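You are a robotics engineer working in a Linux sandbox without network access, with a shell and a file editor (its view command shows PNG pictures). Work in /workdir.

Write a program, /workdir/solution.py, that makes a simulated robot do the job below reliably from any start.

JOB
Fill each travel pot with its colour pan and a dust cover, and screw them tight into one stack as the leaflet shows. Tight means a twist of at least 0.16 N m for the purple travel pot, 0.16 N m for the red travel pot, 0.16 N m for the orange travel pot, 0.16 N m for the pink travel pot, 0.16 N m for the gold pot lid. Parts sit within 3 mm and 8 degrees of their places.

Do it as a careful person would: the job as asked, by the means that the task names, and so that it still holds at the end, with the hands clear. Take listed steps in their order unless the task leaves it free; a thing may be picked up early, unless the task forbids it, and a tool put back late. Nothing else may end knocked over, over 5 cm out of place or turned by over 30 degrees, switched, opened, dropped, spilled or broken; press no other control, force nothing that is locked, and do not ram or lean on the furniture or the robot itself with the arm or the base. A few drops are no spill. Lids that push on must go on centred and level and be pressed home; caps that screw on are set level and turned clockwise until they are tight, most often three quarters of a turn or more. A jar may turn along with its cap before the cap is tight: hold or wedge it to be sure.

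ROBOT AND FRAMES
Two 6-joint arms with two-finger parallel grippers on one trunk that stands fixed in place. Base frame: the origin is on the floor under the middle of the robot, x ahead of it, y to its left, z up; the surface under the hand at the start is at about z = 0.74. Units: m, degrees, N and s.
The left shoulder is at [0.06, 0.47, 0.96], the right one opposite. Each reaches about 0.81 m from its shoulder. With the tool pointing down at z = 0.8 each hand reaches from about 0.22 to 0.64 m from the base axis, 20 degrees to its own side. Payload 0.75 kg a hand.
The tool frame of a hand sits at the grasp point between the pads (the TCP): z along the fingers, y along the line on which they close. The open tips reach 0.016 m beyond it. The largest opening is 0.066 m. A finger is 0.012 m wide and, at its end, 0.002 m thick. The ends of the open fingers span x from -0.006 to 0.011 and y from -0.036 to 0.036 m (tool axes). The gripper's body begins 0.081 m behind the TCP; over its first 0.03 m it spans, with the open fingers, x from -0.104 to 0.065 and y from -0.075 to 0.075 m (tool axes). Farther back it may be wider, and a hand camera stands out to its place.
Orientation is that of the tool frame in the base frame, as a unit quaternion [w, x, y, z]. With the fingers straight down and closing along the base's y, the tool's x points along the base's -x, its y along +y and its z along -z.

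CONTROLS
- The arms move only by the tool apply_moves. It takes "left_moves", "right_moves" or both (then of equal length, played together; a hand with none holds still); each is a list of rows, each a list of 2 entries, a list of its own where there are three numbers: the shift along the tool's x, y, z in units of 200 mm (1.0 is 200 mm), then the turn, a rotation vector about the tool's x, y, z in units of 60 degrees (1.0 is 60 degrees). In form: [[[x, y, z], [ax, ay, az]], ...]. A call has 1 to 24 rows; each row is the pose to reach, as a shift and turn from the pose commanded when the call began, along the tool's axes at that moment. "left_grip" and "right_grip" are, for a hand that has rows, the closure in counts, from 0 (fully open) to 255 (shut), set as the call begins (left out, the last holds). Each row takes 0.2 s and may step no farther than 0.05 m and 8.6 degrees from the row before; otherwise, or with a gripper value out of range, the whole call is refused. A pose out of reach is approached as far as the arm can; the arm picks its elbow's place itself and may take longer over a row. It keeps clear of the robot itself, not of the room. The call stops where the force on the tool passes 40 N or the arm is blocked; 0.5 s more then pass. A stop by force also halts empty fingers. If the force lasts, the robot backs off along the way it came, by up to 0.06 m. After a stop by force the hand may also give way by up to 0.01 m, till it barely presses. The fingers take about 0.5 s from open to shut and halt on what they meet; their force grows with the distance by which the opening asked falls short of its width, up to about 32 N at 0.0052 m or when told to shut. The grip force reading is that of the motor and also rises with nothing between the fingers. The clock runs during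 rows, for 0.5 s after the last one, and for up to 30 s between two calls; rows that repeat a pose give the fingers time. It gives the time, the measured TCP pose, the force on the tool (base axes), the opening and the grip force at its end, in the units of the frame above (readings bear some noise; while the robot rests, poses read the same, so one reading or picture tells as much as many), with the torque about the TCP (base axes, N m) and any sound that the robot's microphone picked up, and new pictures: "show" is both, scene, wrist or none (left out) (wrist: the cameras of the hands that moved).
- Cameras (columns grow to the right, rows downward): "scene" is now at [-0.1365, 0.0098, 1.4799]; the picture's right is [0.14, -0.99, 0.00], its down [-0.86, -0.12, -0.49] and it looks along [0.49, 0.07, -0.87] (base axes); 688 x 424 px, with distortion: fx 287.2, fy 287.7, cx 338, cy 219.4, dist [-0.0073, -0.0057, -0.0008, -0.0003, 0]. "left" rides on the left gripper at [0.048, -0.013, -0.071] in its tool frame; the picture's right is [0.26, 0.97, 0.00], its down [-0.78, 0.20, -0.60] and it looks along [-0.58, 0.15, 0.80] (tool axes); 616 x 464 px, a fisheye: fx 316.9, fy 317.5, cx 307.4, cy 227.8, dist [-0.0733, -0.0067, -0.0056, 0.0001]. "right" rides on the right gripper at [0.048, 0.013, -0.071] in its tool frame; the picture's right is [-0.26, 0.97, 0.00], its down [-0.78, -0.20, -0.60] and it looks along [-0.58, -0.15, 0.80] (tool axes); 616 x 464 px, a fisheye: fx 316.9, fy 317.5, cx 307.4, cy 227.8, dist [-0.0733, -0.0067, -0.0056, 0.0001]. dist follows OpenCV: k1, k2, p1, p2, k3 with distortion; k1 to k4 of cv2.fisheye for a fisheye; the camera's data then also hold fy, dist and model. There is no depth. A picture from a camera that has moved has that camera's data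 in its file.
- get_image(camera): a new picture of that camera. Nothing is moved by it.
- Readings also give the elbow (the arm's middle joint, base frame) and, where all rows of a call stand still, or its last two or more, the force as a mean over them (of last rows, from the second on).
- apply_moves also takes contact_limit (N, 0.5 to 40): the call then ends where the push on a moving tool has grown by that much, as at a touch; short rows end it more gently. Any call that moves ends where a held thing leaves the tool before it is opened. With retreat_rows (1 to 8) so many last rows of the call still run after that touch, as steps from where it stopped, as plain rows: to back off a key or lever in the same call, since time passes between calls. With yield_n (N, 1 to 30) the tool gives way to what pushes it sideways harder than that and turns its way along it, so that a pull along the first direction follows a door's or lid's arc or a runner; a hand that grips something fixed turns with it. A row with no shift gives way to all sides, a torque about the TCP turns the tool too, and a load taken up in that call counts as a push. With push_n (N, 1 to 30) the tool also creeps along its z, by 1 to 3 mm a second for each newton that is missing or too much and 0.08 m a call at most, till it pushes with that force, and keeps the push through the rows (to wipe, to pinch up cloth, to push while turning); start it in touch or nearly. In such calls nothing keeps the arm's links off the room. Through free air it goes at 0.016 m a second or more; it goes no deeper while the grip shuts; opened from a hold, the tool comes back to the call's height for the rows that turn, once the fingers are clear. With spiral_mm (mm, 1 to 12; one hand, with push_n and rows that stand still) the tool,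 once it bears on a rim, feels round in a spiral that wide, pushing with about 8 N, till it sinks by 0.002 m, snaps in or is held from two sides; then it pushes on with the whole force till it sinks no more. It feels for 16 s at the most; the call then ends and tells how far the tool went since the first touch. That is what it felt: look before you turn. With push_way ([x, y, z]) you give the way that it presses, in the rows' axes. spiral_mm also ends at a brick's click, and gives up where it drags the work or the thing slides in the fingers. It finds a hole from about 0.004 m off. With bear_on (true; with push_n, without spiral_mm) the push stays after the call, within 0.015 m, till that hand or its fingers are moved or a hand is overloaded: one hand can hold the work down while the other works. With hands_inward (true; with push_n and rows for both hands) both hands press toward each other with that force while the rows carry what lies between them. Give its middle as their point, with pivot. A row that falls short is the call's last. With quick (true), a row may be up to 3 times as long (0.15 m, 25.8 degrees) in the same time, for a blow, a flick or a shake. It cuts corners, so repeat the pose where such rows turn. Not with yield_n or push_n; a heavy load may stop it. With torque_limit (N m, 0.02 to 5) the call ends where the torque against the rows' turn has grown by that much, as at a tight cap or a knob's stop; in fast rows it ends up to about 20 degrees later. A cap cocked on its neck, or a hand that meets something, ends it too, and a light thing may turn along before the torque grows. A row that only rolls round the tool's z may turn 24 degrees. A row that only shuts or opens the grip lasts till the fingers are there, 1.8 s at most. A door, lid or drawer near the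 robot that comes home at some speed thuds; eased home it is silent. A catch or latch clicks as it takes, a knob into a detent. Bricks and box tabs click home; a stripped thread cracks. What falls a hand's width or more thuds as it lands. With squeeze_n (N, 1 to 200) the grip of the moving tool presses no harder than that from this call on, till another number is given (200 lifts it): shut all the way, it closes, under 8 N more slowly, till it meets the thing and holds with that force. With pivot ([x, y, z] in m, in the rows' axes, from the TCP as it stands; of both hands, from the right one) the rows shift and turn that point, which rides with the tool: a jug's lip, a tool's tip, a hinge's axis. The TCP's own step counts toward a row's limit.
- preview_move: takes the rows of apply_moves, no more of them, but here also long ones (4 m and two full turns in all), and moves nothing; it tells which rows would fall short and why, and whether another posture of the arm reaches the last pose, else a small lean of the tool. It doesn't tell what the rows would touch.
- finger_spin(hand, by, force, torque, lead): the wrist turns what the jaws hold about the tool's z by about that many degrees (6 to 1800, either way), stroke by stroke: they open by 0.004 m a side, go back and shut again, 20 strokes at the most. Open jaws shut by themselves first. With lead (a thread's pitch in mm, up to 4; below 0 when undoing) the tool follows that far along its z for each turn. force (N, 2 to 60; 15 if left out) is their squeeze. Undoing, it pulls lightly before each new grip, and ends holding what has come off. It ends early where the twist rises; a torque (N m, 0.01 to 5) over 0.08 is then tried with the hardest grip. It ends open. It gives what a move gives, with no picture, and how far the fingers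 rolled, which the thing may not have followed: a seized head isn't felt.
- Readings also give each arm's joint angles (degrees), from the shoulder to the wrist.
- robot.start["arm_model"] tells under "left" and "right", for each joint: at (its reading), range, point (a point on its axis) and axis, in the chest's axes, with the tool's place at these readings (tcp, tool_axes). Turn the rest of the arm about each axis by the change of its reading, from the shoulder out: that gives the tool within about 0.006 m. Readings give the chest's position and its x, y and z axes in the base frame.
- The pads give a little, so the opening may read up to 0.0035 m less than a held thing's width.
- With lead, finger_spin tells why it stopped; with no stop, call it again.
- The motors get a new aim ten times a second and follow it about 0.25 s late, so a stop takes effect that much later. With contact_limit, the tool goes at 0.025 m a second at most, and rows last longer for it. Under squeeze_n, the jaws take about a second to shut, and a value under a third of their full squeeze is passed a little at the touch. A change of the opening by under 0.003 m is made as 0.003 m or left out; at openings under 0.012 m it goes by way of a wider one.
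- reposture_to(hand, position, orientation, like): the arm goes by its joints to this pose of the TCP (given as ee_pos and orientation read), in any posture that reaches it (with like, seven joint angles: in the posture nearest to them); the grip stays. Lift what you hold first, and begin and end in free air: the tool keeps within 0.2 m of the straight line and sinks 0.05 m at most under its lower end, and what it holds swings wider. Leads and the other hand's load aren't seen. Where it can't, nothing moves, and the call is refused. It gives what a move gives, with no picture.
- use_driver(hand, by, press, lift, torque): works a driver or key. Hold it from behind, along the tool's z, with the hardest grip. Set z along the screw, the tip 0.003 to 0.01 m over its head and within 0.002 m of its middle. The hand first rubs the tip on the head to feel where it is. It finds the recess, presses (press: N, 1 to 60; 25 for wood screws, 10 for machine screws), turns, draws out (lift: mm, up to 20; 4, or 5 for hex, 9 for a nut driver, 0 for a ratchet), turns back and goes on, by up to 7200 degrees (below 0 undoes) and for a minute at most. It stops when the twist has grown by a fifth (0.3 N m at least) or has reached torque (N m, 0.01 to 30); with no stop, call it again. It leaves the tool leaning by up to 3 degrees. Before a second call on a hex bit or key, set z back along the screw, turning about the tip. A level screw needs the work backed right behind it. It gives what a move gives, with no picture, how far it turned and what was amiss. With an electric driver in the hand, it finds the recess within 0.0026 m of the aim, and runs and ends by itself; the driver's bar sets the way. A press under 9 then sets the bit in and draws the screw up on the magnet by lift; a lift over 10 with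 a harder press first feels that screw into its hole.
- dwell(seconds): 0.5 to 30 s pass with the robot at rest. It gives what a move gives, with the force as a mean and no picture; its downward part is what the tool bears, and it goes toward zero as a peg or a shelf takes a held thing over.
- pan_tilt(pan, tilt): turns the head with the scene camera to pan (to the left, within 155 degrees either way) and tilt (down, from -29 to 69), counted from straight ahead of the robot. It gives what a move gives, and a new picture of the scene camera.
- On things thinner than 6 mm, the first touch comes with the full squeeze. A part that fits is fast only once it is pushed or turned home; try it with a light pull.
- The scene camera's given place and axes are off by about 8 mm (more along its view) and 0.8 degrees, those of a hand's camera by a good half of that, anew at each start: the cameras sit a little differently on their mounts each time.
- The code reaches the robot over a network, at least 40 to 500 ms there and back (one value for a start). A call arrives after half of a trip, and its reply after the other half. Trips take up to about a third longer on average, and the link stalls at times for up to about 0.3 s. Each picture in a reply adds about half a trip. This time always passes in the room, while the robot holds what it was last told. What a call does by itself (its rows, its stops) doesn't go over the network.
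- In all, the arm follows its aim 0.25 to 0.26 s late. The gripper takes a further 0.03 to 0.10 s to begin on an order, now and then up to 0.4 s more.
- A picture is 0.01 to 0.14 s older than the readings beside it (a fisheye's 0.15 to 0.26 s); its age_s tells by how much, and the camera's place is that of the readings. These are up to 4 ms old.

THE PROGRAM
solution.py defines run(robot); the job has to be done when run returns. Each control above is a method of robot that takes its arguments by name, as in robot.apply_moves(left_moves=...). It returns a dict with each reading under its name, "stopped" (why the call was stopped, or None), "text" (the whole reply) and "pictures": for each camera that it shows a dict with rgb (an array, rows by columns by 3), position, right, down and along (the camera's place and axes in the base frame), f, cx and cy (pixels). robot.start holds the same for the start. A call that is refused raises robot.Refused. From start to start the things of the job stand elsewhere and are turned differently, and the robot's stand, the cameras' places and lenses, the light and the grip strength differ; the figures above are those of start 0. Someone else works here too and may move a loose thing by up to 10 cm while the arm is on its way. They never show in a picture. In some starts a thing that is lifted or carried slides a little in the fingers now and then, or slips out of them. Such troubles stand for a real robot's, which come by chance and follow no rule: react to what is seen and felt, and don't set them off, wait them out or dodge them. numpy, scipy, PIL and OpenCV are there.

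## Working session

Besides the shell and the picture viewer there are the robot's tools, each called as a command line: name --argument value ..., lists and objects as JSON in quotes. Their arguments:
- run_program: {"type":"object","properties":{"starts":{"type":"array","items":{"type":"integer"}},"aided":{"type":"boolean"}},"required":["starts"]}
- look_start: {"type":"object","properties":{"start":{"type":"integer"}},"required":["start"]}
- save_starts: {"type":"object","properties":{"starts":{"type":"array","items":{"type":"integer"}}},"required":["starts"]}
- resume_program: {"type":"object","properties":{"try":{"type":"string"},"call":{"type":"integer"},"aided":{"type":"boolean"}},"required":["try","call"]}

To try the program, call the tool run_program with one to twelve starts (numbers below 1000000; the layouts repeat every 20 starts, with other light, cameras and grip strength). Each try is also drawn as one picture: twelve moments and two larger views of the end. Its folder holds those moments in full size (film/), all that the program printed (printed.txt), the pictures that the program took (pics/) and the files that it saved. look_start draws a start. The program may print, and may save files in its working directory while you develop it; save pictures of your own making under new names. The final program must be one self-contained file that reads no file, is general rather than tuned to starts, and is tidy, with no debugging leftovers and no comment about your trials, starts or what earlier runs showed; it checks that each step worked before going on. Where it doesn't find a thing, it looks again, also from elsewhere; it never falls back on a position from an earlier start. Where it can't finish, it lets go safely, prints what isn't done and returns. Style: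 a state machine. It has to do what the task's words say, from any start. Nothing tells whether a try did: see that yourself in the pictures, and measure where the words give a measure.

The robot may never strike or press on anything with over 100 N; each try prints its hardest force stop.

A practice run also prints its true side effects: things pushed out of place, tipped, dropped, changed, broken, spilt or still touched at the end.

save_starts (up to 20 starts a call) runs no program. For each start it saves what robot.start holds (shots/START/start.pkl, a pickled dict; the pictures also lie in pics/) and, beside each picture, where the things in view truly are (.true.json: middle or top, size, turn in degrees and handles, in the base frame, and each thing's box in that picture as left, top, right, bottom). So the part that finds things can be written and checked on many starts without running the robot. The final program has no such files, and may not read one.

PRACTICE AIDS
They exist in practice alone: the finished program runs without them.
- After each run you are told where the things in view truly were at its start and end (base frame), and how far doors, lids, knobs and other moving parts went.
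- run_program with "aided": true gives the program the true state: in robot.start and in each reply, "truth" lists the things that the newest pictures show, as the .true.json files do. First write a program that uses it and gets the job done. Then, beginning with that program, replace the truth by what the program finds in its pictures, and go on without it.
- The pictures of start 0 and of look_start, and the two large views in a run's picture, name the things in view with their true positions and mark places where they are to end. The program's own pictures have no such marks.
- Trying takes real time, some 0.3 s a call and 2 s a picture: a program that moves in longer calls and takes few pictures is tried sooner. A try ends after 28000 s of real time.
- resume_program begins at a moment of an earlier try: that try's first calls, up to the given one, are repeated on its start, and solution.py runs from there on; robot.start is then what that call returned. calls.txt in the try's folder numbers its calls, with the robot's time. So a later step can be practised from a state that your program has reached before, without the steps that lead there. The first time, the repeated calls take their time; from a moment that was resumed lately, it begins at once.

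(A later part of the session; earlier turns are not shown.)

run_program --starts '[16,17,18,19,0,3,4,5,7,9,1,2]' --aided true

```text
start 16: the program ran to its end; ended at 2074 s after 757 calls; force stops 0; side effects: none; picture: runs/024_start16/film.png
truly, at the start (base frame, m): black balm pot middle [0.412, 0.241, 0.756], turned -31.0 degrees; purple colour pan middle [0.599, -0.151, 0.745], turned 73.0 degrees; dust cover middle [0.5, 0.109, 0.745], turned -142.0 degrees; red colour pan middle [0.391, 0.153, 0.745], turned 100.0 degrees; dust cover middle [0.333, -0.057, 0.745], turned 48.0 degrees; orange colour pan middle [0.575, 0.053, 0.745], turned 50.0 degrees; dust cover middle [0.495, -0.145, 0.745], turned 94.0 degrees; pink colour pan middle [0.495, -0.073, 0.745], turned 73.0 degrees; dust cover middle [0.355, -0.154, 0.745], turned -135.0 degrees; purple travel pot middle [0.563, 0.184, 0.756], turned -2.0 degrees; red travel pot middle [0.33, 0.242, 0.756], turned 113.0 degrees; orange travel pot middle [0.573, -0.03, 0.756], turned -110.0 degrees; pink travel pot middle [0.393, 0.078, 0.756], turned -174.0 degrees; gold pot lid middle [0.406, -0.04, 0.746], turned 168.0 degrees; toss basket middle [0.508, 0.535, 0.768], turned -90.0 degrees; micellar water bottle middle [0.328, -0.32, 0.791], turned -90.0 degrees
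truly, at the end (base frame, m): black balm pot middle [0.349, 0.054, 0.756], turned 151.0 degrees; dust cover middle [0.495, -0.145, 0.745], turned 94.0 degrees; pink colour pan middle [0.495, -0.073, 0.745], turned 73.0 degrees; dust cover middle [0.349, 0.054, 0.842], turned -28.0 degrees; purple travel pot middle [0.349, 0.054, 0.781], turned 146.0 degrees; red travel pot middle [0.349, 0.054, 0.806], turned -82.0 degrees; orange travel pot middle [0.349, 0.054, 0.831], turned -96.0 degrees; pink travel pot middle [0.453, 0.112, 0.756], turned -153.0 degrees; gold pot lid middle [0.406, -0.04, 0.746], turned 168.0 degrees; micellar water bottle middle [0.328, -0.32, 0.791], turned -90.0 degrees; white bottle cap middle [0.398, -0.32, 0.749], turned -90.0 degrees; bamboo caddy middle [0.428, -0.475, 0.756], turned -90.0 degrees; cotton pad jar middle [0.478, -0.315, 0.773], turned -90.0 degrees; toss basket middle [0.508, 0.535, 0.768], turned -90.0 degrees; pink lip cream middle [0.463, 0.655, 0.773], turned -98.0 degrees; bamboo jar lid middle [0.568, -0.31, 0.747], turned -90.0 degrees
Trouble after 6 of 13 steps: the orange pot is not where it was
Trouble after 9 of 13 steps: the thread has not caught
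Trouble after 9 of 13 steps: the pink pot is not where it was
Trouble after 9 of 13 steps: the pink pot is not found
Trouble after 9 of 13 steps: the pink pot is not where it was
Trouble after 9 of 13 steps: the pink pot is not found
Trouble after 9 of 13 steps: the pink pot is not where it was
Trouble after 9 of 13 steps: the pink pot is not where it was
Trouble after 9 of 13 steps: the pink pot is not where it was
Trouble after 9 of 13 steps: the pink pot is not where it was
Trouble after 9 of 13 steps: the pink pot is not where it was
Trouble after 9 of 13 steps: the pink pot is not where it was
Trouble after 9 of 13 steps: the pink pot is not where it was
Trouble after 9 of 13 steps: too many tries
Not done: pink pot, pink pan, cover, lid
done 9 calls 757 views 266 real 2769

start 17: the program ran to its end; ended at 1012 s after 495 calls; force stops 0; side effects: none; picture: runs/024_start17/film.png
truly, at the start (base frame, m): black balm pot middle [0.559, -0.176, 0.756], turned 106.0 degrees; purple colour pan middle [0.514, -0.345, 0.745], turned -56.0 degrees; dust cover middle [0.437, 0.053, 0.745], turned 162.0 degrees; red colour pan middle [0.333, -0.224, 0.745], turned -83.0 degrees; dust cover middle [0.399, -0.346, 0.745], turned -116.0 degrees; orange colour pan middle [0.342, -0.122, 0.745], turned -60.0 degrees; dust cover middle [0.551, -0.273, 0.745], turned 27.0 degrees; pink colour pan middle [0.482, -0.156, 0.745], turned -51.0 degrees; dust cover middle [0.429, -0.23, 0.745], turned -124.0 degrees; purple travel pot middle [0.514, -0.026, 0.756], turned -158.0 degrees; red travel pot middle [0.356, 0.098, 0.756], turned 115.0 degrees; orange travel pot middle [0.457, 0.137, 0.756], turned 34.0 degrees; pink travel pot middle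 [0.412, -0.106, 0.756], turned 5.0 degrees; gold pot lid middle [0.581, 0.066, 0.746], turned 166.0 degrees; micellar water bottle middle [0.378, -0.47, 0.791], turned -90.0 degrees; white bottle cap middle [0.448, -0.47, 0.749], turned -90.0 degrees
truly, at the end (base frame, m): black balm pot middle [0.365, -0.017, 0.756], turned -40.0 degrees; purple travel pot middle [0.365, -0.017, 0.781], turned 13.0 degrees; red travel pot middle [0.365, -0.017, 0.806], turned 31.0 degrees; orange travel pot middle [0.365, -0.017, 0.831], turned 57.0 degrees; pink travel pot middle [0.365, -0.017, 0.857], turned 141.0 degrees; gold pot lid middle [0.365, -0.017, 0.872], turned 50.0 degrees; micellar water bottle middle [0.378, -0.47, 0.791], turned -90.0 degrees; white bottle cap middle [0.448, -0.47, 0.749], turned -90.0 degrees; cotton pad jar middle [0.528, -0.465, 0.773], turned -90.0 degrees; pink lip cream middle [0.513, 0.505, 0.773], turned -98.0 degrees; purple lip cream middle [0.513, 0.57, 0.773], turned -88.0 degrees; toss basket middle [0.558, 0.385, 0.768], turned -90.0 degrees; brown lip cream middle [0.588, 0.505, 0.789], turned -83.0 degrees; bamboo caddy middle [0.478, -0.625, 0.756], turned -90.0 degrees; orange lip cream middle [0.588, 0.57, 0.789], turned -93.0 degrees
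The stack is filled and tight.
done 13 calls 495 views 65 real 1714

start 18: the program ran to its end; ended at 2013 s after 616 calls; force stops 0; side effects: none; picture: runs/024_start18/film.png
truly, at the start (base frame, m): black balm pot middle [0.482, 0.021, 0.756], turned -161.0 degrees; purple colour pan middle [0.372, 0.058, 0.745], turned -132.0 degrees; dust cover middle [0.61, 0.207, 0.745], turned 33.0 degrees; red colour pan middle [0.599, 0.091, 0.745], turned 43.0 degrees; dust cover middle [0.555, -0.042, 0.745], turned -33.0 degrees; orange colour pan middle [0.295, 0.131, 0.745], turned -102.0 degrees; dust cover middle [0.368, -0.076, 0.745], turned -172.0 degrees; pink colour pan middle [0.332, 0.228, 0.745], turned -149.0 degrees; dust cover middle [0.456, 0.114, 0.745], turned 150.0 degrees; purple travel pot middle [0.426, 0.286, 0.756], turned 67.0 degrees; red travel pot middle [0.594, 0.38, 0.756], turned 54.0 degrees; orange travel pot middle [0.424, 0.195, 0.756], turned 41.0 degrees; pink travel pot middle [0.534, 0.2, 0.756], turned -69.0 degrees; gold pot lid middle [0.309, 0.303, 0.746], turned -23.0 degrees; micellar water bottle middle [0.328, -0.17, 0.791], turned -90.0 degrees; white bottle cap middle [0.398, -0.17, 0.749], turned -90.0 degrees
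truly, at the end (base frame, m): black balm pot middle [0.349, 0.094, 0.756], turned -174.0 degrees; dust cover middle [0.61, 0.207, 0.745], turned 33.0 degrees; red colour pan middle [0.599, 0.091, 0.745], turned 43.0 degrees; dust cover middle [0.555, -0.042, 0.745], turned -33.0 degrees; orange colour pan middle [0.295, 0.131, 0.745], turned -102.0 degrees; dust cover middle [0.368, -0.076, 0.745], turned -172.0 degrees; pink colour pan middle [0.332, 0.228, 0.745], turned -149.0 degrees; dust cover middle [0.349, 0.094, 0.791], turned -153.0 degrees; purple travel pot middle [0.349, 0.094, 0.781], turned 2.0 degrees; red travel pot middle [0.439, 0.081, 0.756], turned -71.0 degrees; orange travel pot middle [0.424, 0.195, 0.756], turned 41.0 degrees; pink travel pot middle [0.534, 0.2, 0.756], turned -69.0 degrees; gold pot lid middle [0.309, 0.303, 0.746], turned -23.0 degrees; micellar water bottle middle [0.328, -0.17, 0.791], turned -90.0 degrees; bamboo caddy middle [0.428, -0.325, 0.756], turned -90.0 degrees; white bottle cap middle [0.398, -0.17, 0.749], turned -90.0 degrees
Trouble after 3 of 13 steps: the thread has not caught
Trouble after 3 of 13 steps: the red pot is not found
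Trouble after 3 of 13 steps: the red pot is not found
Trouble after 3 of 13 steps: the red pot is not found
Trouble after 3 of 13 steps: the red pot is not where it was
Trouble after 3 of 13 steps: the red pot is not found
Trouble after 3 of 13 steps: the red pot is not where it was
Trouble after 3 of 13 steps: the red pot is not found
Trouble after 3 of 13 steps: the red pot is not where it was
Trouble after 3 of 13 steps: the red pot is not where it was
Trouble after 3 of 13 steps: the red pot is not where it was
Trouble after 3 of 13 steps: the red pot is not where it was
Trouble after 3 of 13 steps: the red pot is not found
Trouble after 3 of 13 steps: the red pot is not found
Trouble after 3 of 13 steps: too many tries
Not done: red pot, red pan, cover, orange pot, orange pan, cover, pink pot, pink pan, cover, lid
done 3 calls 616 views 248 real 2449

start 19: the program ran to its end; ended at 1100 s after 511 calls; force stops 0; side effects: none; picture: runs/024_start19/film.png
truly, at the start (base frame, m): black balm pot middle [0.385, -0.016, 0.756], turned -95.0 degrees; purple colour pan middle [0.321, 0.055, 0.745], turned 16.0 degrees; dust cover middle [0.635, -0.059, 0.745], turned 176.0 degrees; red colour pan middle [0.402, -0.121, 0.745], turned 168.0 degrees; dust cover middle [0.561, -0.124, 0.745], turned -171.0 degrees; orange colour pan middle [0.489, -0.151, 0.745], turned 76.0 degrees; dust cover middle [0.488, -0.282, 0.745], turned 161.0 degrees; pink colour pan middle [0.51, 0.029, 0.745], turned 168.0 degrees; dust cover middle [0.407, -0.233, 0.745], turned -45.0 degrees; purple travel pot middle [0.586, 0.036, 0.756], turned 0.0 degrees; red travel pot middle [0.351, 0.156, 0.756], turned -41.0 degrees; orange travel pot middle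 [0.628, 0.12, 0.756], turned 37.0 degrees; pink travel pot middle [0.536, 0.155, 0.756], turned 37.0 degrees; gold pot lid middle [0.415, 0.064, 0.746], turned 34.0 degrees; micellar water bottle middle [0.378, -0.37, 0.791], turned -90.0 degrees; white bottle cap middle [0.448, -0.37, 0.749], turned -90.0 degrees
truly, at the end (base frame, m): black balm pot middle [0.36, -0.021, 0.756], turned 111.0 degrees; purple travel pot middle [0.36, -0.021, 0.781], turned 152.0 degrees; red travel pot middle [0.36, -0.021, 0.806], turned -3.0 degrees; orange travel pot middle [0.36, -0.021, 0.831], turned 137.0 degrees; pink travel pot middle [0.36, -0.021, 0.857], turned -153.0 degrees; gold pot lid middle [0.36, -0.021, 0.872], turned -34.0 degrees; micellar water bottle middle [0.378, -0.37, 0.791], turned -90.0 degrees; white bottle cap middle [0.448, -0.37, 0.749], turned -90.0 degrees; cotton pad jar middle [0.528, -0.365, 0.773], turned -90.0 degrees; bamboo caddy middle [0.478, -0.525, 0.756], turned -90.0 degrees; toss basket middle [0.558, 0.485, 0.768], turned -90.0 degrees
Trouble after 0 of 13 steps: the thread has not caught
The stack is filled and tight.
done 13 calls 511 views 68 real 1733

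start 0: the program ran to its end; ended at 1465 s after 484 calls; force stops 0; side effects: none; picture: runs/024_start0/film.png
truly, at the start (base frame, m): black balm pot middle [0.536, -0.113, 0.756], turned 122.0 degrees; purple colour pan middle [0.371, -0.239, 0.745], turned 27.0 degrees; dust cover middle [0.278, -0.207, 0.745], turned 70.0 degrees; red colour pan middle [0.516, 0.042, 0.745], turned 69.0 degrees; dust cover middle [0.503, -0.248, 0.745], turned -5.0 degrees; orange colour pan middle [0.329, -0.125, 0.745], turned -118.0 degrees; dust cover middle [0.435, -0.111, 0.745], turned -30.0 degrees; pink colour pan middle [0.427, 0.035, 0.745], turned -9.0 degrees; dust cover middle [0.403, 0.196, 0.745], turned 149.0 degrees; purple travel pot middle [0.486, 0.112, 0.756], turned -14.0 degrees; red travel pot middle [0.312, 0.094, 0.756], turned -107.0 degrees; orange travel pot middle [0.31, 0.181, 0.756], turned -164.0 degrees; pink travel pot middle [0.586, 0.163, 0.756], turned -74.0 degrees; gold pot lid middle [0.336, -0.047, 0.746], turned -76.0 degrees; micellar water bottle middle [0.328, -0.37, 0.791], turned -90.0 degrees; white bottle cap middle [0.398, -0.37, 0.749], turned -90.0 degrees
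truly, at the end (base frame, m): black balm pot middle [0.466, -0.129, 0.756], turned 144.0 degrees; dust cover middle [0.278, -0.207, 0.745], turned 70.0 degrees; red colour pan middle [0.516, 0.042, 0.745], turned 69.0 degrees; dust cover middle [0.503, -0.248, 0.745], turned -5.0 degrees; orange colour pan middle [0.329, -0.125, 0.745], turned -118.0 degrees; dust cover middle [0.466, -0.129, 0.791], turned 29.0 degrees; pink colour pan middle [0.427, 0.035, 0.745], turned -9.0 degrees; dust cover middle [0.403, 0.196, 0.745], turned 149.0 degrees; purple travel pot middle [0.466, -0.129, 0.781], turned -75.0 degrees; red travel pot middle [0.393, -0.068, 0.765], turned 180.0 degrees; orange travel pot middle [0.31, 0.181, 0.756], turned -164.0 degrees; pink travel pot middle [0.586, 0.163, 0.756], turned -74.0 degrees; gold pot lid middle [0.335, -0.046, 0.746], turned -76.0 degrees; micellar water bottle middle [0.328, -0.37, 0.791], turned -90.0 degrees; white bottle cap middle [0.398, -0.37, 0.749], turned -90.0 degrees; cotton pad jar middle [0.478, -0.365, 0.773], turned -90.0 degrees
Trouble after 3 of 13 steps: the thread has not caught
Trouble after 3 of 13 steps: no proper hold
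Trouble after 3 of 13 steps: no proper hold
Trouble after 3 of 13 steps: no proper hold
Trouble after 3 of 13 steps: no proper hold
Trouble after 3 of 13 steps: no proper hold
Trouble after 3 of 13 steps: the stack is not found
Trouble after 3 of 13 steps: the stack is not found
Trouble after 3 of 13 steps: the stack is not found
Trouble after 3 of 13 steps: the stack is not found
Trouble after 3 of 13 steps: the stack is not found
Trouble after 3 of 13 steps: the stack is not found
Trouble after 3 of 13 steps: too many tries
Not done: red pot, red pan, cover, orange pot, orange pan, cover, pink pot, pink pan, cover, lid
done 3 calls 484 views 151 real 1943

start 3: the program ran to its end; ended at 1672 s after 469 calls; force stops 0; side effects: none; picture: runs/024_start3/film.png
truly, at the start (base frame, m): black balm pot middle [0.492, -0.104, 0.756], turned -143.0 degrees; purple colour pan middle [0.606, -0.157, 0.745], turned 73.0 degrees; dust cover middle [0.58, -0.336, 0.745], turned -105.0 degrees; red colour pan middle [0.506, -0.354, 0.745], turned -25.0 degrees; dust cover middle [0.392, -0.396, 0.745], turned 26.0 degrees; orange colour pan middle [0.505, -0.204, 0.745], turned -151.0 degrees; dust cover middle [0.404, 0.02, 0.745], turned 11.0 degrees; pink colour pan middle [0.317, -0.165, 0.745], turned -23.0 degrees; dust cover middle [0.481, -0.286, 0.745], turned 149.0 degrees; purple travel pot middle [0.397, -0.133, 0.756], turned 12.0 degrees; red travel pot middle [0.588, -0.022, 0.756], turned 122.0 degrees; orange travel pot middle [0.376, 0.09, 0.756], turned -80.0 degrees; pink travel pot middle [0.336, -0.019, 0.756], turned -1.0 degrees; gold pot lid middle [0.553, 0.062, 0.746], turned 9.0 degrees; micellar water bottle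 middle [0.378, -0.47, 0.791], turned -90.0 degrees; white bottle cap middle [0.448, -0.47, 0.749], turned -90.0 degrees
truly, at the end (base frame, m): black balm pot middle [0.554, -0.113, 0.765], turned 42.0 degrees; purple colour pan middle [0.606, -0.157, 0.745], turned 73.0 degrees; dust cover middle [0.58, -0.336, 0.745], turned -105.0 degrees; red colour pan middle [0.506, -0.354, 0.745], turned -25.0 degrees; dust cover middle [0.392, -0.396, 0.745], turned 26.0 degrees; orange colour pan middle [0.472, -0.228, 0.745], turned -171.0 degrees; dust cover middle [0.404, 0.02, 0.745], turned 11.0 degrees; pink colour pan middle [0.317, -0.165, 0.745], turned -23.0 degrees; dust cover middle [0.481, -0.286, 0.745], turned 149.0 degrees; purple travel pot middle [0.536, -0.092, 0.765], turned 41.0 degrees; red travel pot middle [0.588, -0.022, 0.756], turned 122.0 degrees; orange travel pot middle [0.376, 0.09, 0.756], turned -80.0 degrees; pink travel pot middle [0.336, -0.019, 0.756], turned -1.0 degrees; gold pot lid middle [0.553, 0.062, 0.746], turned 9.0 degrees; micellar water bottle middle [0.378, -0.47, 0.791], turned -90.0 degrees; white bottle cap middle [0.448, -0.47, 0.749], turned -90.0 degrees
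Trouble after 0 of 13 steps: the purple pot is not where it was
Trouble after 0 of 13 steps: the thread has not caught
Trouble after 0 of 13 steps: the purple pot is not in its place
Trouble after 0 of 13 steps: the stack is not found
Trouble after 0 of 13 steps: the stack is not found
Trouble after 0 of 13 steps: the stack is not found
Trouble after 0 of 13 steps: the stack is not found
Trouble after 0 of 13 steps: the stack is not found
Trouble after 0 of 13 steps: the stack is not found
Trouble after 0 of 13 steps: the stack is not found
Trouble after 0 of 13 steps: the stack is not found
Trouble after 0 of 13 steps: the stack is not found
Trouble after 0 of 13 steps: the stack is not found
Trouble after 0 of 13 steps: too many tries
Not done: purple pot, purple pan, cover, red pot, red pan, cover, orange pot, orange pan, cover, pink pot, pink pan, cover, lid
done 0 calls 469 views 220 real 2170

start 4: the program ran to its end; ended at 997 s after 505 calls; force stops 0; side effects: none; picture: runs/024_start4/film.png
truly, at the start (base frame, m): black balm pot middle [0.491, -0.159, 0.756], turned 6.0 degrees; purple colour pan middle [0.356, -0.276, 0.745], turned 111.0 degrees; dust cover middle [0.471, -0.064, 0.745], turned -139.0 degrees; red colour pan middle [0.342, 0.077, 0.745], turned 115.0 degrees; dust cover middle [0.371, -0.071, 0.745], turned 166.0 degrees; orange colour pan middle [0.4, 0.166, 0.745], turned 105.0 degrees; dust cover middle [0.561, -0.126, 0.745], turned 149.0 degrees; pink colour pan middle [0.304, -0.149, 0.745], turned -99.0 degrees; dust cover middle [0.376, -0.175, 0.745], turned 67.0 degrees; purple travel pot middle [0.319, 0.189, 0.756], turned 2.0 degrees; red travel pot middle [0.471, 0.089, 0.756], turned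 -134.0 degrees; orange travel pot middle [0.579, 0.012, 0.756], turned 72.0 degrees; pink travel pot middle [0.583, 0.133, 0.756], turned 144.0 degrees; gold pot lid middle [0.504, 0.184, 0.746], turned -8.0 degrees; micellar water bottle middle [0.328, -0.37, 0.791], turned -90.0 degrees; white bottle cap middle [0.398, -0.37, 0.749], turned -90.0 degrees
truly, at the end (base frame, m): black balm pot middle [0.37, -0.041, 0.756], turned 63.0 degrees; purple travel pot middle [0.37, -0.041, 0.781], turned -58.0 degrees; red travel pot middle [0.37, -0.041, 0.806], turned -12.0 degrees; orange travel pot middle [0.37, -0.041, 0.831], turned 57.0 degrees; pink travel pot middle [0.37, -0.041, 0.857], turned 44.0 degrees; gold pot lid middle [0.37, -0.041, 0.872], turned -154.0 degrees; micellar water bottle middle [0.328, -0.37, 0.791], turned -90.0 degrees; white bottle cap middle [0.398, -0.37, 0.749], turned -90.0 degrees; cotton pad jar middle [0.478, -0.365, 0.773], turned -90.0 degrees; bamboo caddy middle [0.428, -0.525, 0.756], turned -90.0 degrees; toss basket middle [0.508, 0.485, 0.768], turned -90.0 degrees; pink lip cream middle [0.463, 0.605, 0.773], turned -98.0 degrees; bamboo jar lid middle [0.568, -0.36, 0.747], turned -90.0 degrees; brown lip cream middle [0.538, 0.605, 0.789], turned -83.0 degrees; purple lip cream middle [0.463, 0.67, 0.773], turned -88.0 degrees; face brush middle [0.623, -0.46, 0.787], turned -90.0 degrees
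Trouble after 0 of 13 steps: the black pot is not where it was
The stack is filled and tight.
done 13 calls 505 views 78 real 1685

start 5: the program ran to its end; ended at 1120 s after 562 calls; force stops 0; side effects: none; picture: runs/024_start5/film.png
truly, at the start (base frame, m): black balm pot middle [0.514, -0.066, 0.756], turned 19.0 degrees; purple colour pan middle [0.609, -0.292, 0.745], turned -166.0 degrees; dust cover middle [0.357, -0.004, 0.745], turned 12.0 degrees; red colour pan middle [0.406, -0.253, 0.745], turned 143.0 degrees; dust cover middle [0.498, -0.287, 0.745], turned 130.0 degrees; orange colour pan middle [0.327, -0.347, 0.745], turned -113.0 degrees; dust cover middle [0.628, -0.136, 0.745], turned 68.0 degrees; pink colour pan middle [0.487, -0.215, 0.745], turned -109.0 degrees; dust cover middle [0.338, -0.098, 0.745], turned -47.0 degrees; purple travel pot middle [0.332, 0.064, 0.756], turned -98.0 degrees; red travel pot middle [0.53, 0.096, 0.756], turned -75.0 degrees; orange travel pot middle [0.415, -0.166, 0.756], turned -21.0 degrees; pink travel pot middle [0.573, 0.02, 0.756], turned 2.0 degrees; gold pot lid middle [0.433, 0.062, 0.746], turned 93.0 degrees; micellar water bottle middle [0.378, -0.47, 0.791], turned -90.0 degrees; white bottle cap middle [0.448, -0.47, 0.749], turned -90.0 degrees
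truly, at the end (base frame, m): black balm pot middle [0.442, -0.093, 0.756], turned 40.0 degrees; purple travel pot middle [0.442, -0.093, 0.781], turned -138.0 degrees; red travel pot middle [0.442, -0.093, 0.806], turned -4.0 degrees; orange travel pot middle [0.442, -0.093, 0.831], turned 170.0 degrees; pink travel pot middle [0.442, -0.093, 0.857], turned 169.0 degrees; gold pot lid middle [0.442, -0.093, 0.872], turned -51.0 degrees; micellar water bottle middle [0.378, -0.47, 0.791], turned -90.0 degrees; white bottle cap middle [0.448, -0.47, 0.749], turned -90.0 degrees; pink lip cream middle [0.513, 0.505, 0.773], turned -98.0 degrees; cotton pad jar middle [0.528, -0.465, 0.773], turned -90.0 degrees; toss basket middle [0.558, 0.385, 0.768], turned -90.0 degrees; brown lip cream middle [0.588, 0.505, 0.789], turned -83.0 degrees; bamboo caddy middle [0.478, -0.625, 0.756], turned -90.0 degrees; orange lip cream middle [0.588, 0.57, 0.789], turned -93.0 degrees
Trouble after 11 of 13 steps: the cover is not in its place
Trouble after 11 of 13 steps: the cover is not found
Trouble after 11 of 13 steps: no proper hold
Trouble after 11 of 13 steps: no proper hold
Trouble after 11 of 13 steps: no proper hold
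Trouble after 11 of 13 steps: no proper hold
Trouble after 11 of 13 steps: no proper hold
The stack is filled and tight.
done 13 calls 562 views 98 real 1837

start 7: the program ran to its end; ended at 955 s after 428 calls; force stops 0; side effects: none; picture: runs/024_start7/film.png
truly, at the start (base frame, m): black balm pot middle [0.56, -0.201, 0.756], turned 18.0 degrees; purple colour pan middle [0.32, -0.055, 0.745], turned 93.0 degrees; dust cover middle [0.43, -0.078, 0.745], turned 81.0 degrees; red colour pan middle [0.304, -0.137, 0.745], turned 69.0 degrees; dust cover middle [0.372, 0.045, 0.745], turned 9.0 degrees; orange colour pan middle [0.401, -0.196, 0.745], turned 131.0 degrees; dust cover middle [0.312, -0.297, 0.745], turned -166.0 degrees; pink colour pan middle [0.567, -0.076, 0.745], turned 133.0 degrees; dust cover middle [0.468, -0.174, 0.745], turned -36.0 degrees; purple travel pot middle [0.416, 0.123, 0.756], turned -9.0 degrees; red travel pot middle [0.539, 0.134, 0.756], turned 8.0 degrees; orange travel pot middle [0.581, 0.06, 0.756], turned -103.0 degrees; pink travel pot middle [0.294, 0.087, 0.756], turned 130.0 degrees; gold pot lid middle [0.45, 0.022, 0.746], turned -82.0 degrees; cotton pad jar middle [0.478, -0.415, 0.773], turned -90.0 degrees; micellar water bottle middle [0.328, -0.42, 0.791], turned -90.0 degrees
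truly, at the end (base frame, m): black balm pot middle [0.414, -0.078, 0.756], turned -89.0 degrees; purple travel pot middle [0.414, -0.078, 0.781], turned 162.0 degrees; red travel pot middle [0.414, -0.078, 0.806], turned 175.0 degrees; orange travel pot middle [0.414, -0.078, 0.831], turned 127.0 degrees; pink travel pot middle [0.414, -0.078, 0.857], turned 15.0 degrees; gold pot lid middle [0.414, -0.078, 0.872], turned 162.0 degrees; micellar water bottle middle [0.328, -0.42, 0.791], turned -90.0 degrees; white bottle cap middle [0.398, -0.42, 0.749], turned -90.0 degrees; cotton pad jar middle [0.478, -0.415, 0.773], turned -90.0 degrees; pink lip cream middle [0.463, 0.555, 0.773], turned -98.0 degrees; toss basket middle [0.508, 0.435, 0.768], turned -90.0 degrees; bamboo caddy middle [0.428, -0.575, 0.756], turned -90.0 degrees; brown lip cream middle [0.538, 0.555, 0.789], turned -83.0 degrees; bamboo jar lid middle [0.568, -0.41, 0.747], turned -90.0 degrees
The stack is filled and tight.
done 13 calls 428 views 67 real 1544

start 9: the program ran to its end; ended at 1073 s after 522 calls; force stops 0; side effects: none; picture: runs/024_start9/film.png
truly, at the start (base frame, m): black balm pot middle [0.5, 0.074, 0.756], turned 18.0 degrees; purple colour pan middle [0.728, -0.324, 0.745], turned 169.0 degrees; dust cover middle [0.641, -0.14, 0.745], turned -56.0 degrees; red colour pan middle [0.399, -0.202, 0.745], turned 164.0 degrees; dust cover middle [0.416, -0.033, 0.745], turned -137.0 degrees; orange colour pan middle [0.663, -0.278, 0.745], turned -22.0 degrees; dust cover middle [0.594, -0.035, 0.745], turned -179.0 degrees; pink colour pan middle [0.531, -0.282, 0.745], turned -162.0 degrees; dust cover middle [0.644, 0.075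, 0.745], turned 165.0 degrees; purple travel pot middle [0.532, 0.182, 0.756], turned 133.0 degrees; red travel pot middle [0.562, -0.114, 0.756], turned 146.0 degrees; orange travel pot middle [0.466, -0.12, 0.756], turned 111.0 degrees; pink travel pot middle [0.403, 0.074, 0.756], turned -153.0 degrees; gold pot lid middle [0.375, -0.107, 0.746], turned 86.0 degrees; micellar water bottle middle [0.428, -0.42, 0.791], turned -90.0 degrees; white bottle cap middle [0.498, -0.42, 0.749], turned -90.0 degrees
truly, at the end (base frame, m): black balm pot middle [0.385, -0.028, 0.756], turned -170.0 degrees; dust cover middle [0.385, -0.029, 0.867], turned 173.0 degrees; purple travel pot middle [0.385, -0.028, 0.781], turned -112.0 degrees; red travel pot middle [0.385, -0.028, 0.806], turned -11.0 degrees; orange travel pot middle [0.385, -0.028, 0.831], turned 29.0 degrees; pink travel pot middle [0.385, -0.028, 0.857], turned -101.0 degrees; gold pot lid middle [0.385, -0.028, 0.872], turned 48.0 degrees; micellar water bottle middle [0.428, -0.42, 0.791], turned -90.0 degrees; white bottle cap middle [0.498, -0.42, 0.749], turned -90.0 degrees; cotton pad jar middle [0.578, -0.415, 0.773], turned -90.0 degrees; pink lip cream middle [0.563, 0.555, 0.773], turned -98.0 degrees; toss basket middle [0.608, 0.435, 0.768], turned -90.0 degrees; bamboo caddy middle [0.528, -0.575, 0.756], turned -90.0 degrees
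Trouble after 0 of 13 steps: the lid is not where it was
The stack is filled and tight.
done 13 calls 522 views 84 real 1738

start 1: the program ran to its end; ended at 830 s after 421 calls; force stops 0; side effects: none; picture: runs/024_start1/film.png
truly, at the start (base frame, m): black balm pot middle [0.333, -0.113, 0.756], turned 122.0 degrees; purple colour pan middle [0.607, 0.036, 0.745], turned -15.0 degrees; dust cover middle [0.66, -0.095, 0.745], turned 35.0 degrees; red colour pan middle [0.345, 0.083, 0.745], turned -162.0 degrees; dust cover middle [0.568, -0.051, 0.745], turned -90.0 degrees; orange colour pan middle [0.552, -0.131, 0.745], turned -5.0 degrees; dust cover middle [0.376, -0.342, 0.745], turned -83.0 degrees; pink colour pan middle [0.454, -0.28, 0.745], turned 142.0 degrees; dust cover middle [0.344, -0.257, 0.745], turned 16.0 degrees; purple travel pot middle [0.475, -0.154, 0.756], turned -106.0 degrees; red travel pot middle [0.359, 0.001, 0.756], turned 175.0 degrees; orange travel pot middle [0.63, -0.19, 0.756], turned -85.0 degrees; pink travel pot middle [0.447, 0.068, 0.756], turned 173.0 degrees; gold pot lid middle [0.449, -0.073, 0.746], turned -124.0 degrees; micellar water bottle middle [0.378, -0.47, 0.791], turned -90.0 degrees; white bottle cap middle [0.448, -0.47, 0.749], turned -90.0 degrees
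truly, at the end (base frame, m): black balm pot middle [0.335, -0.151, 0.756], turned 73.0 degrees; pink colour pan middle [0.335, -0.152, 0.856], turned 157.0 degrees; purple travel pot middle [0.335, -0.151, 0.781], turned -167.0 degrees; red travel pot middle [0.335, -0.151, 0.806], turned 100.0 degrees; orange travel pot middle [0.335, -0.151, 0.831], turned -120.0 degrees; pink travel pot middle [0.335, -0.151, 0.857], turned 96.0 degrees; gold pot lid middle [0.335, -0.151, 0.872], turned -159.0 degrees; micellar water bottle middle [0.378, -0.47, 0.791], turned -90.0 degrees; white bottle cap middle [0.448, -0.47, 0.749], turned -90.0 degrees; pink lip cream middle [0.513, 0.505, 0.773], turned -98.0 degrees; cotton pad jar middle [0.528, -0.465, 0.773], turned -90.0 degrees; toss basket middle [0.558, 0.385, 0.768], turned -90.0 degrees; purple lip cream middle [0.513, 0.57, 0.773], turned -88.0 degrees; brown lip cream middle [0.588, 0.505, 0.789], turned -83.0 degrees; bamboo caddy middle [0.478, -0.625, 0.756], turned -90.0 degrees; orange lip cream middle [0.588, 0.57, 0.789], turned -93.0 degrees
The stack is filled and tight.
done 13 calls 421 views 63 real 1361

start 2: the program ran to its end; ended at 1152 s after 492 calls; force stops 0; side effects: none; picture: runs/024_start2/film.png
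truly, at the start (base frame, m): black balm pot middle [0.527, -0.206, 0.756], turned 162.0 degrees; purple colour pan middle [0.48, 0.055, 0.745], turned 74.0 degrees; dust cover middle [0.416, 0.056, 0.745], turned 34.0 degrees; red colour pan middle [0.304, 0.079, 0.745], turned 124.0 degrees; dust cover middle [0.571, -0.033, 0.745], turned -93.0 degrees; orange colour pan middle [0.363, -0.187, 0.745], turned 141.0 degrees; dust cover middle [0.364, -0.264, 0.745], turned -1.0 degrees; pink colour pan middle [0.48, -0.081, 0.745], turned 73.0 degrees; dust cover middle [0.486, -0.012, 0.745], turned 145.0 degrees; purple travel pot middle [0.346, -0.089, 0.756], turned -2.0 degrees; red travel pot middle [0.471, 0.219, 0.756], turned -118.0 degrees; orange travel pot middle [0.569, 0.17, 0.756], turned -58.0 degrees; pink travel pot middle [0.371, 0.207, 0.756], turned 70.0 degrees; gold pot lid middle [0.462, 0.132, 0.746], turned -130.0 degrees; micellar water bottle middle [0.328, -0.32, 0.791], turned -90.0 degrees; white bottle cap middle [0.398, -0.32, 0.749], turned -90.0 degrees
truly, at the end (base frame, m): black balm pot middle [0.345, 0.199, 0.756], turned 157.0 degrees; purple travel pot middle [0.345, 0.199, 0.781], turned -63.0 degrees; red travel pot middle [0.345, 0.199, 0.806], turned 154.0 degrees; orange travel pot middle [0.345, 0.199, 0.831], turned -124.0 degrees; pink travel pot middle [0.345, 0.199, 0.857], turned -94.0 degrees; gold pot lid middle [0.345, 0.199, 0.872], turned -177.0 degrees; micellar water bottle middle [0.328, -0.32, 0.791], turned -90.0 degrees; white bottle cap middle [0.398, -0.32, 0.749], turned -90.0 degrees; bamboo caddy middle [0.428, -0.475, 0.756], turned -90.0 degrees; cotton pad jar middle [0.478, -0.315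, 0.773], turned -90.0 degrees; toss basket middle [0.508, 0.535, 0.768], turned -90.0 degrees; pink lip cream middle [0.463, 0.655, 0.773], turned -98.0 degrees; bamboo jar lid middle [0.568, -0.31, 0.747], turned -90.0 degrees; face brush middle [0.623, -0.41, 0.787], turned -90.0 degrees
Trouble after 0 of 13 steps: the pink pot is not where it was
The stack is filled and tight.
done 13 calls 492 views 80 real 1800
```

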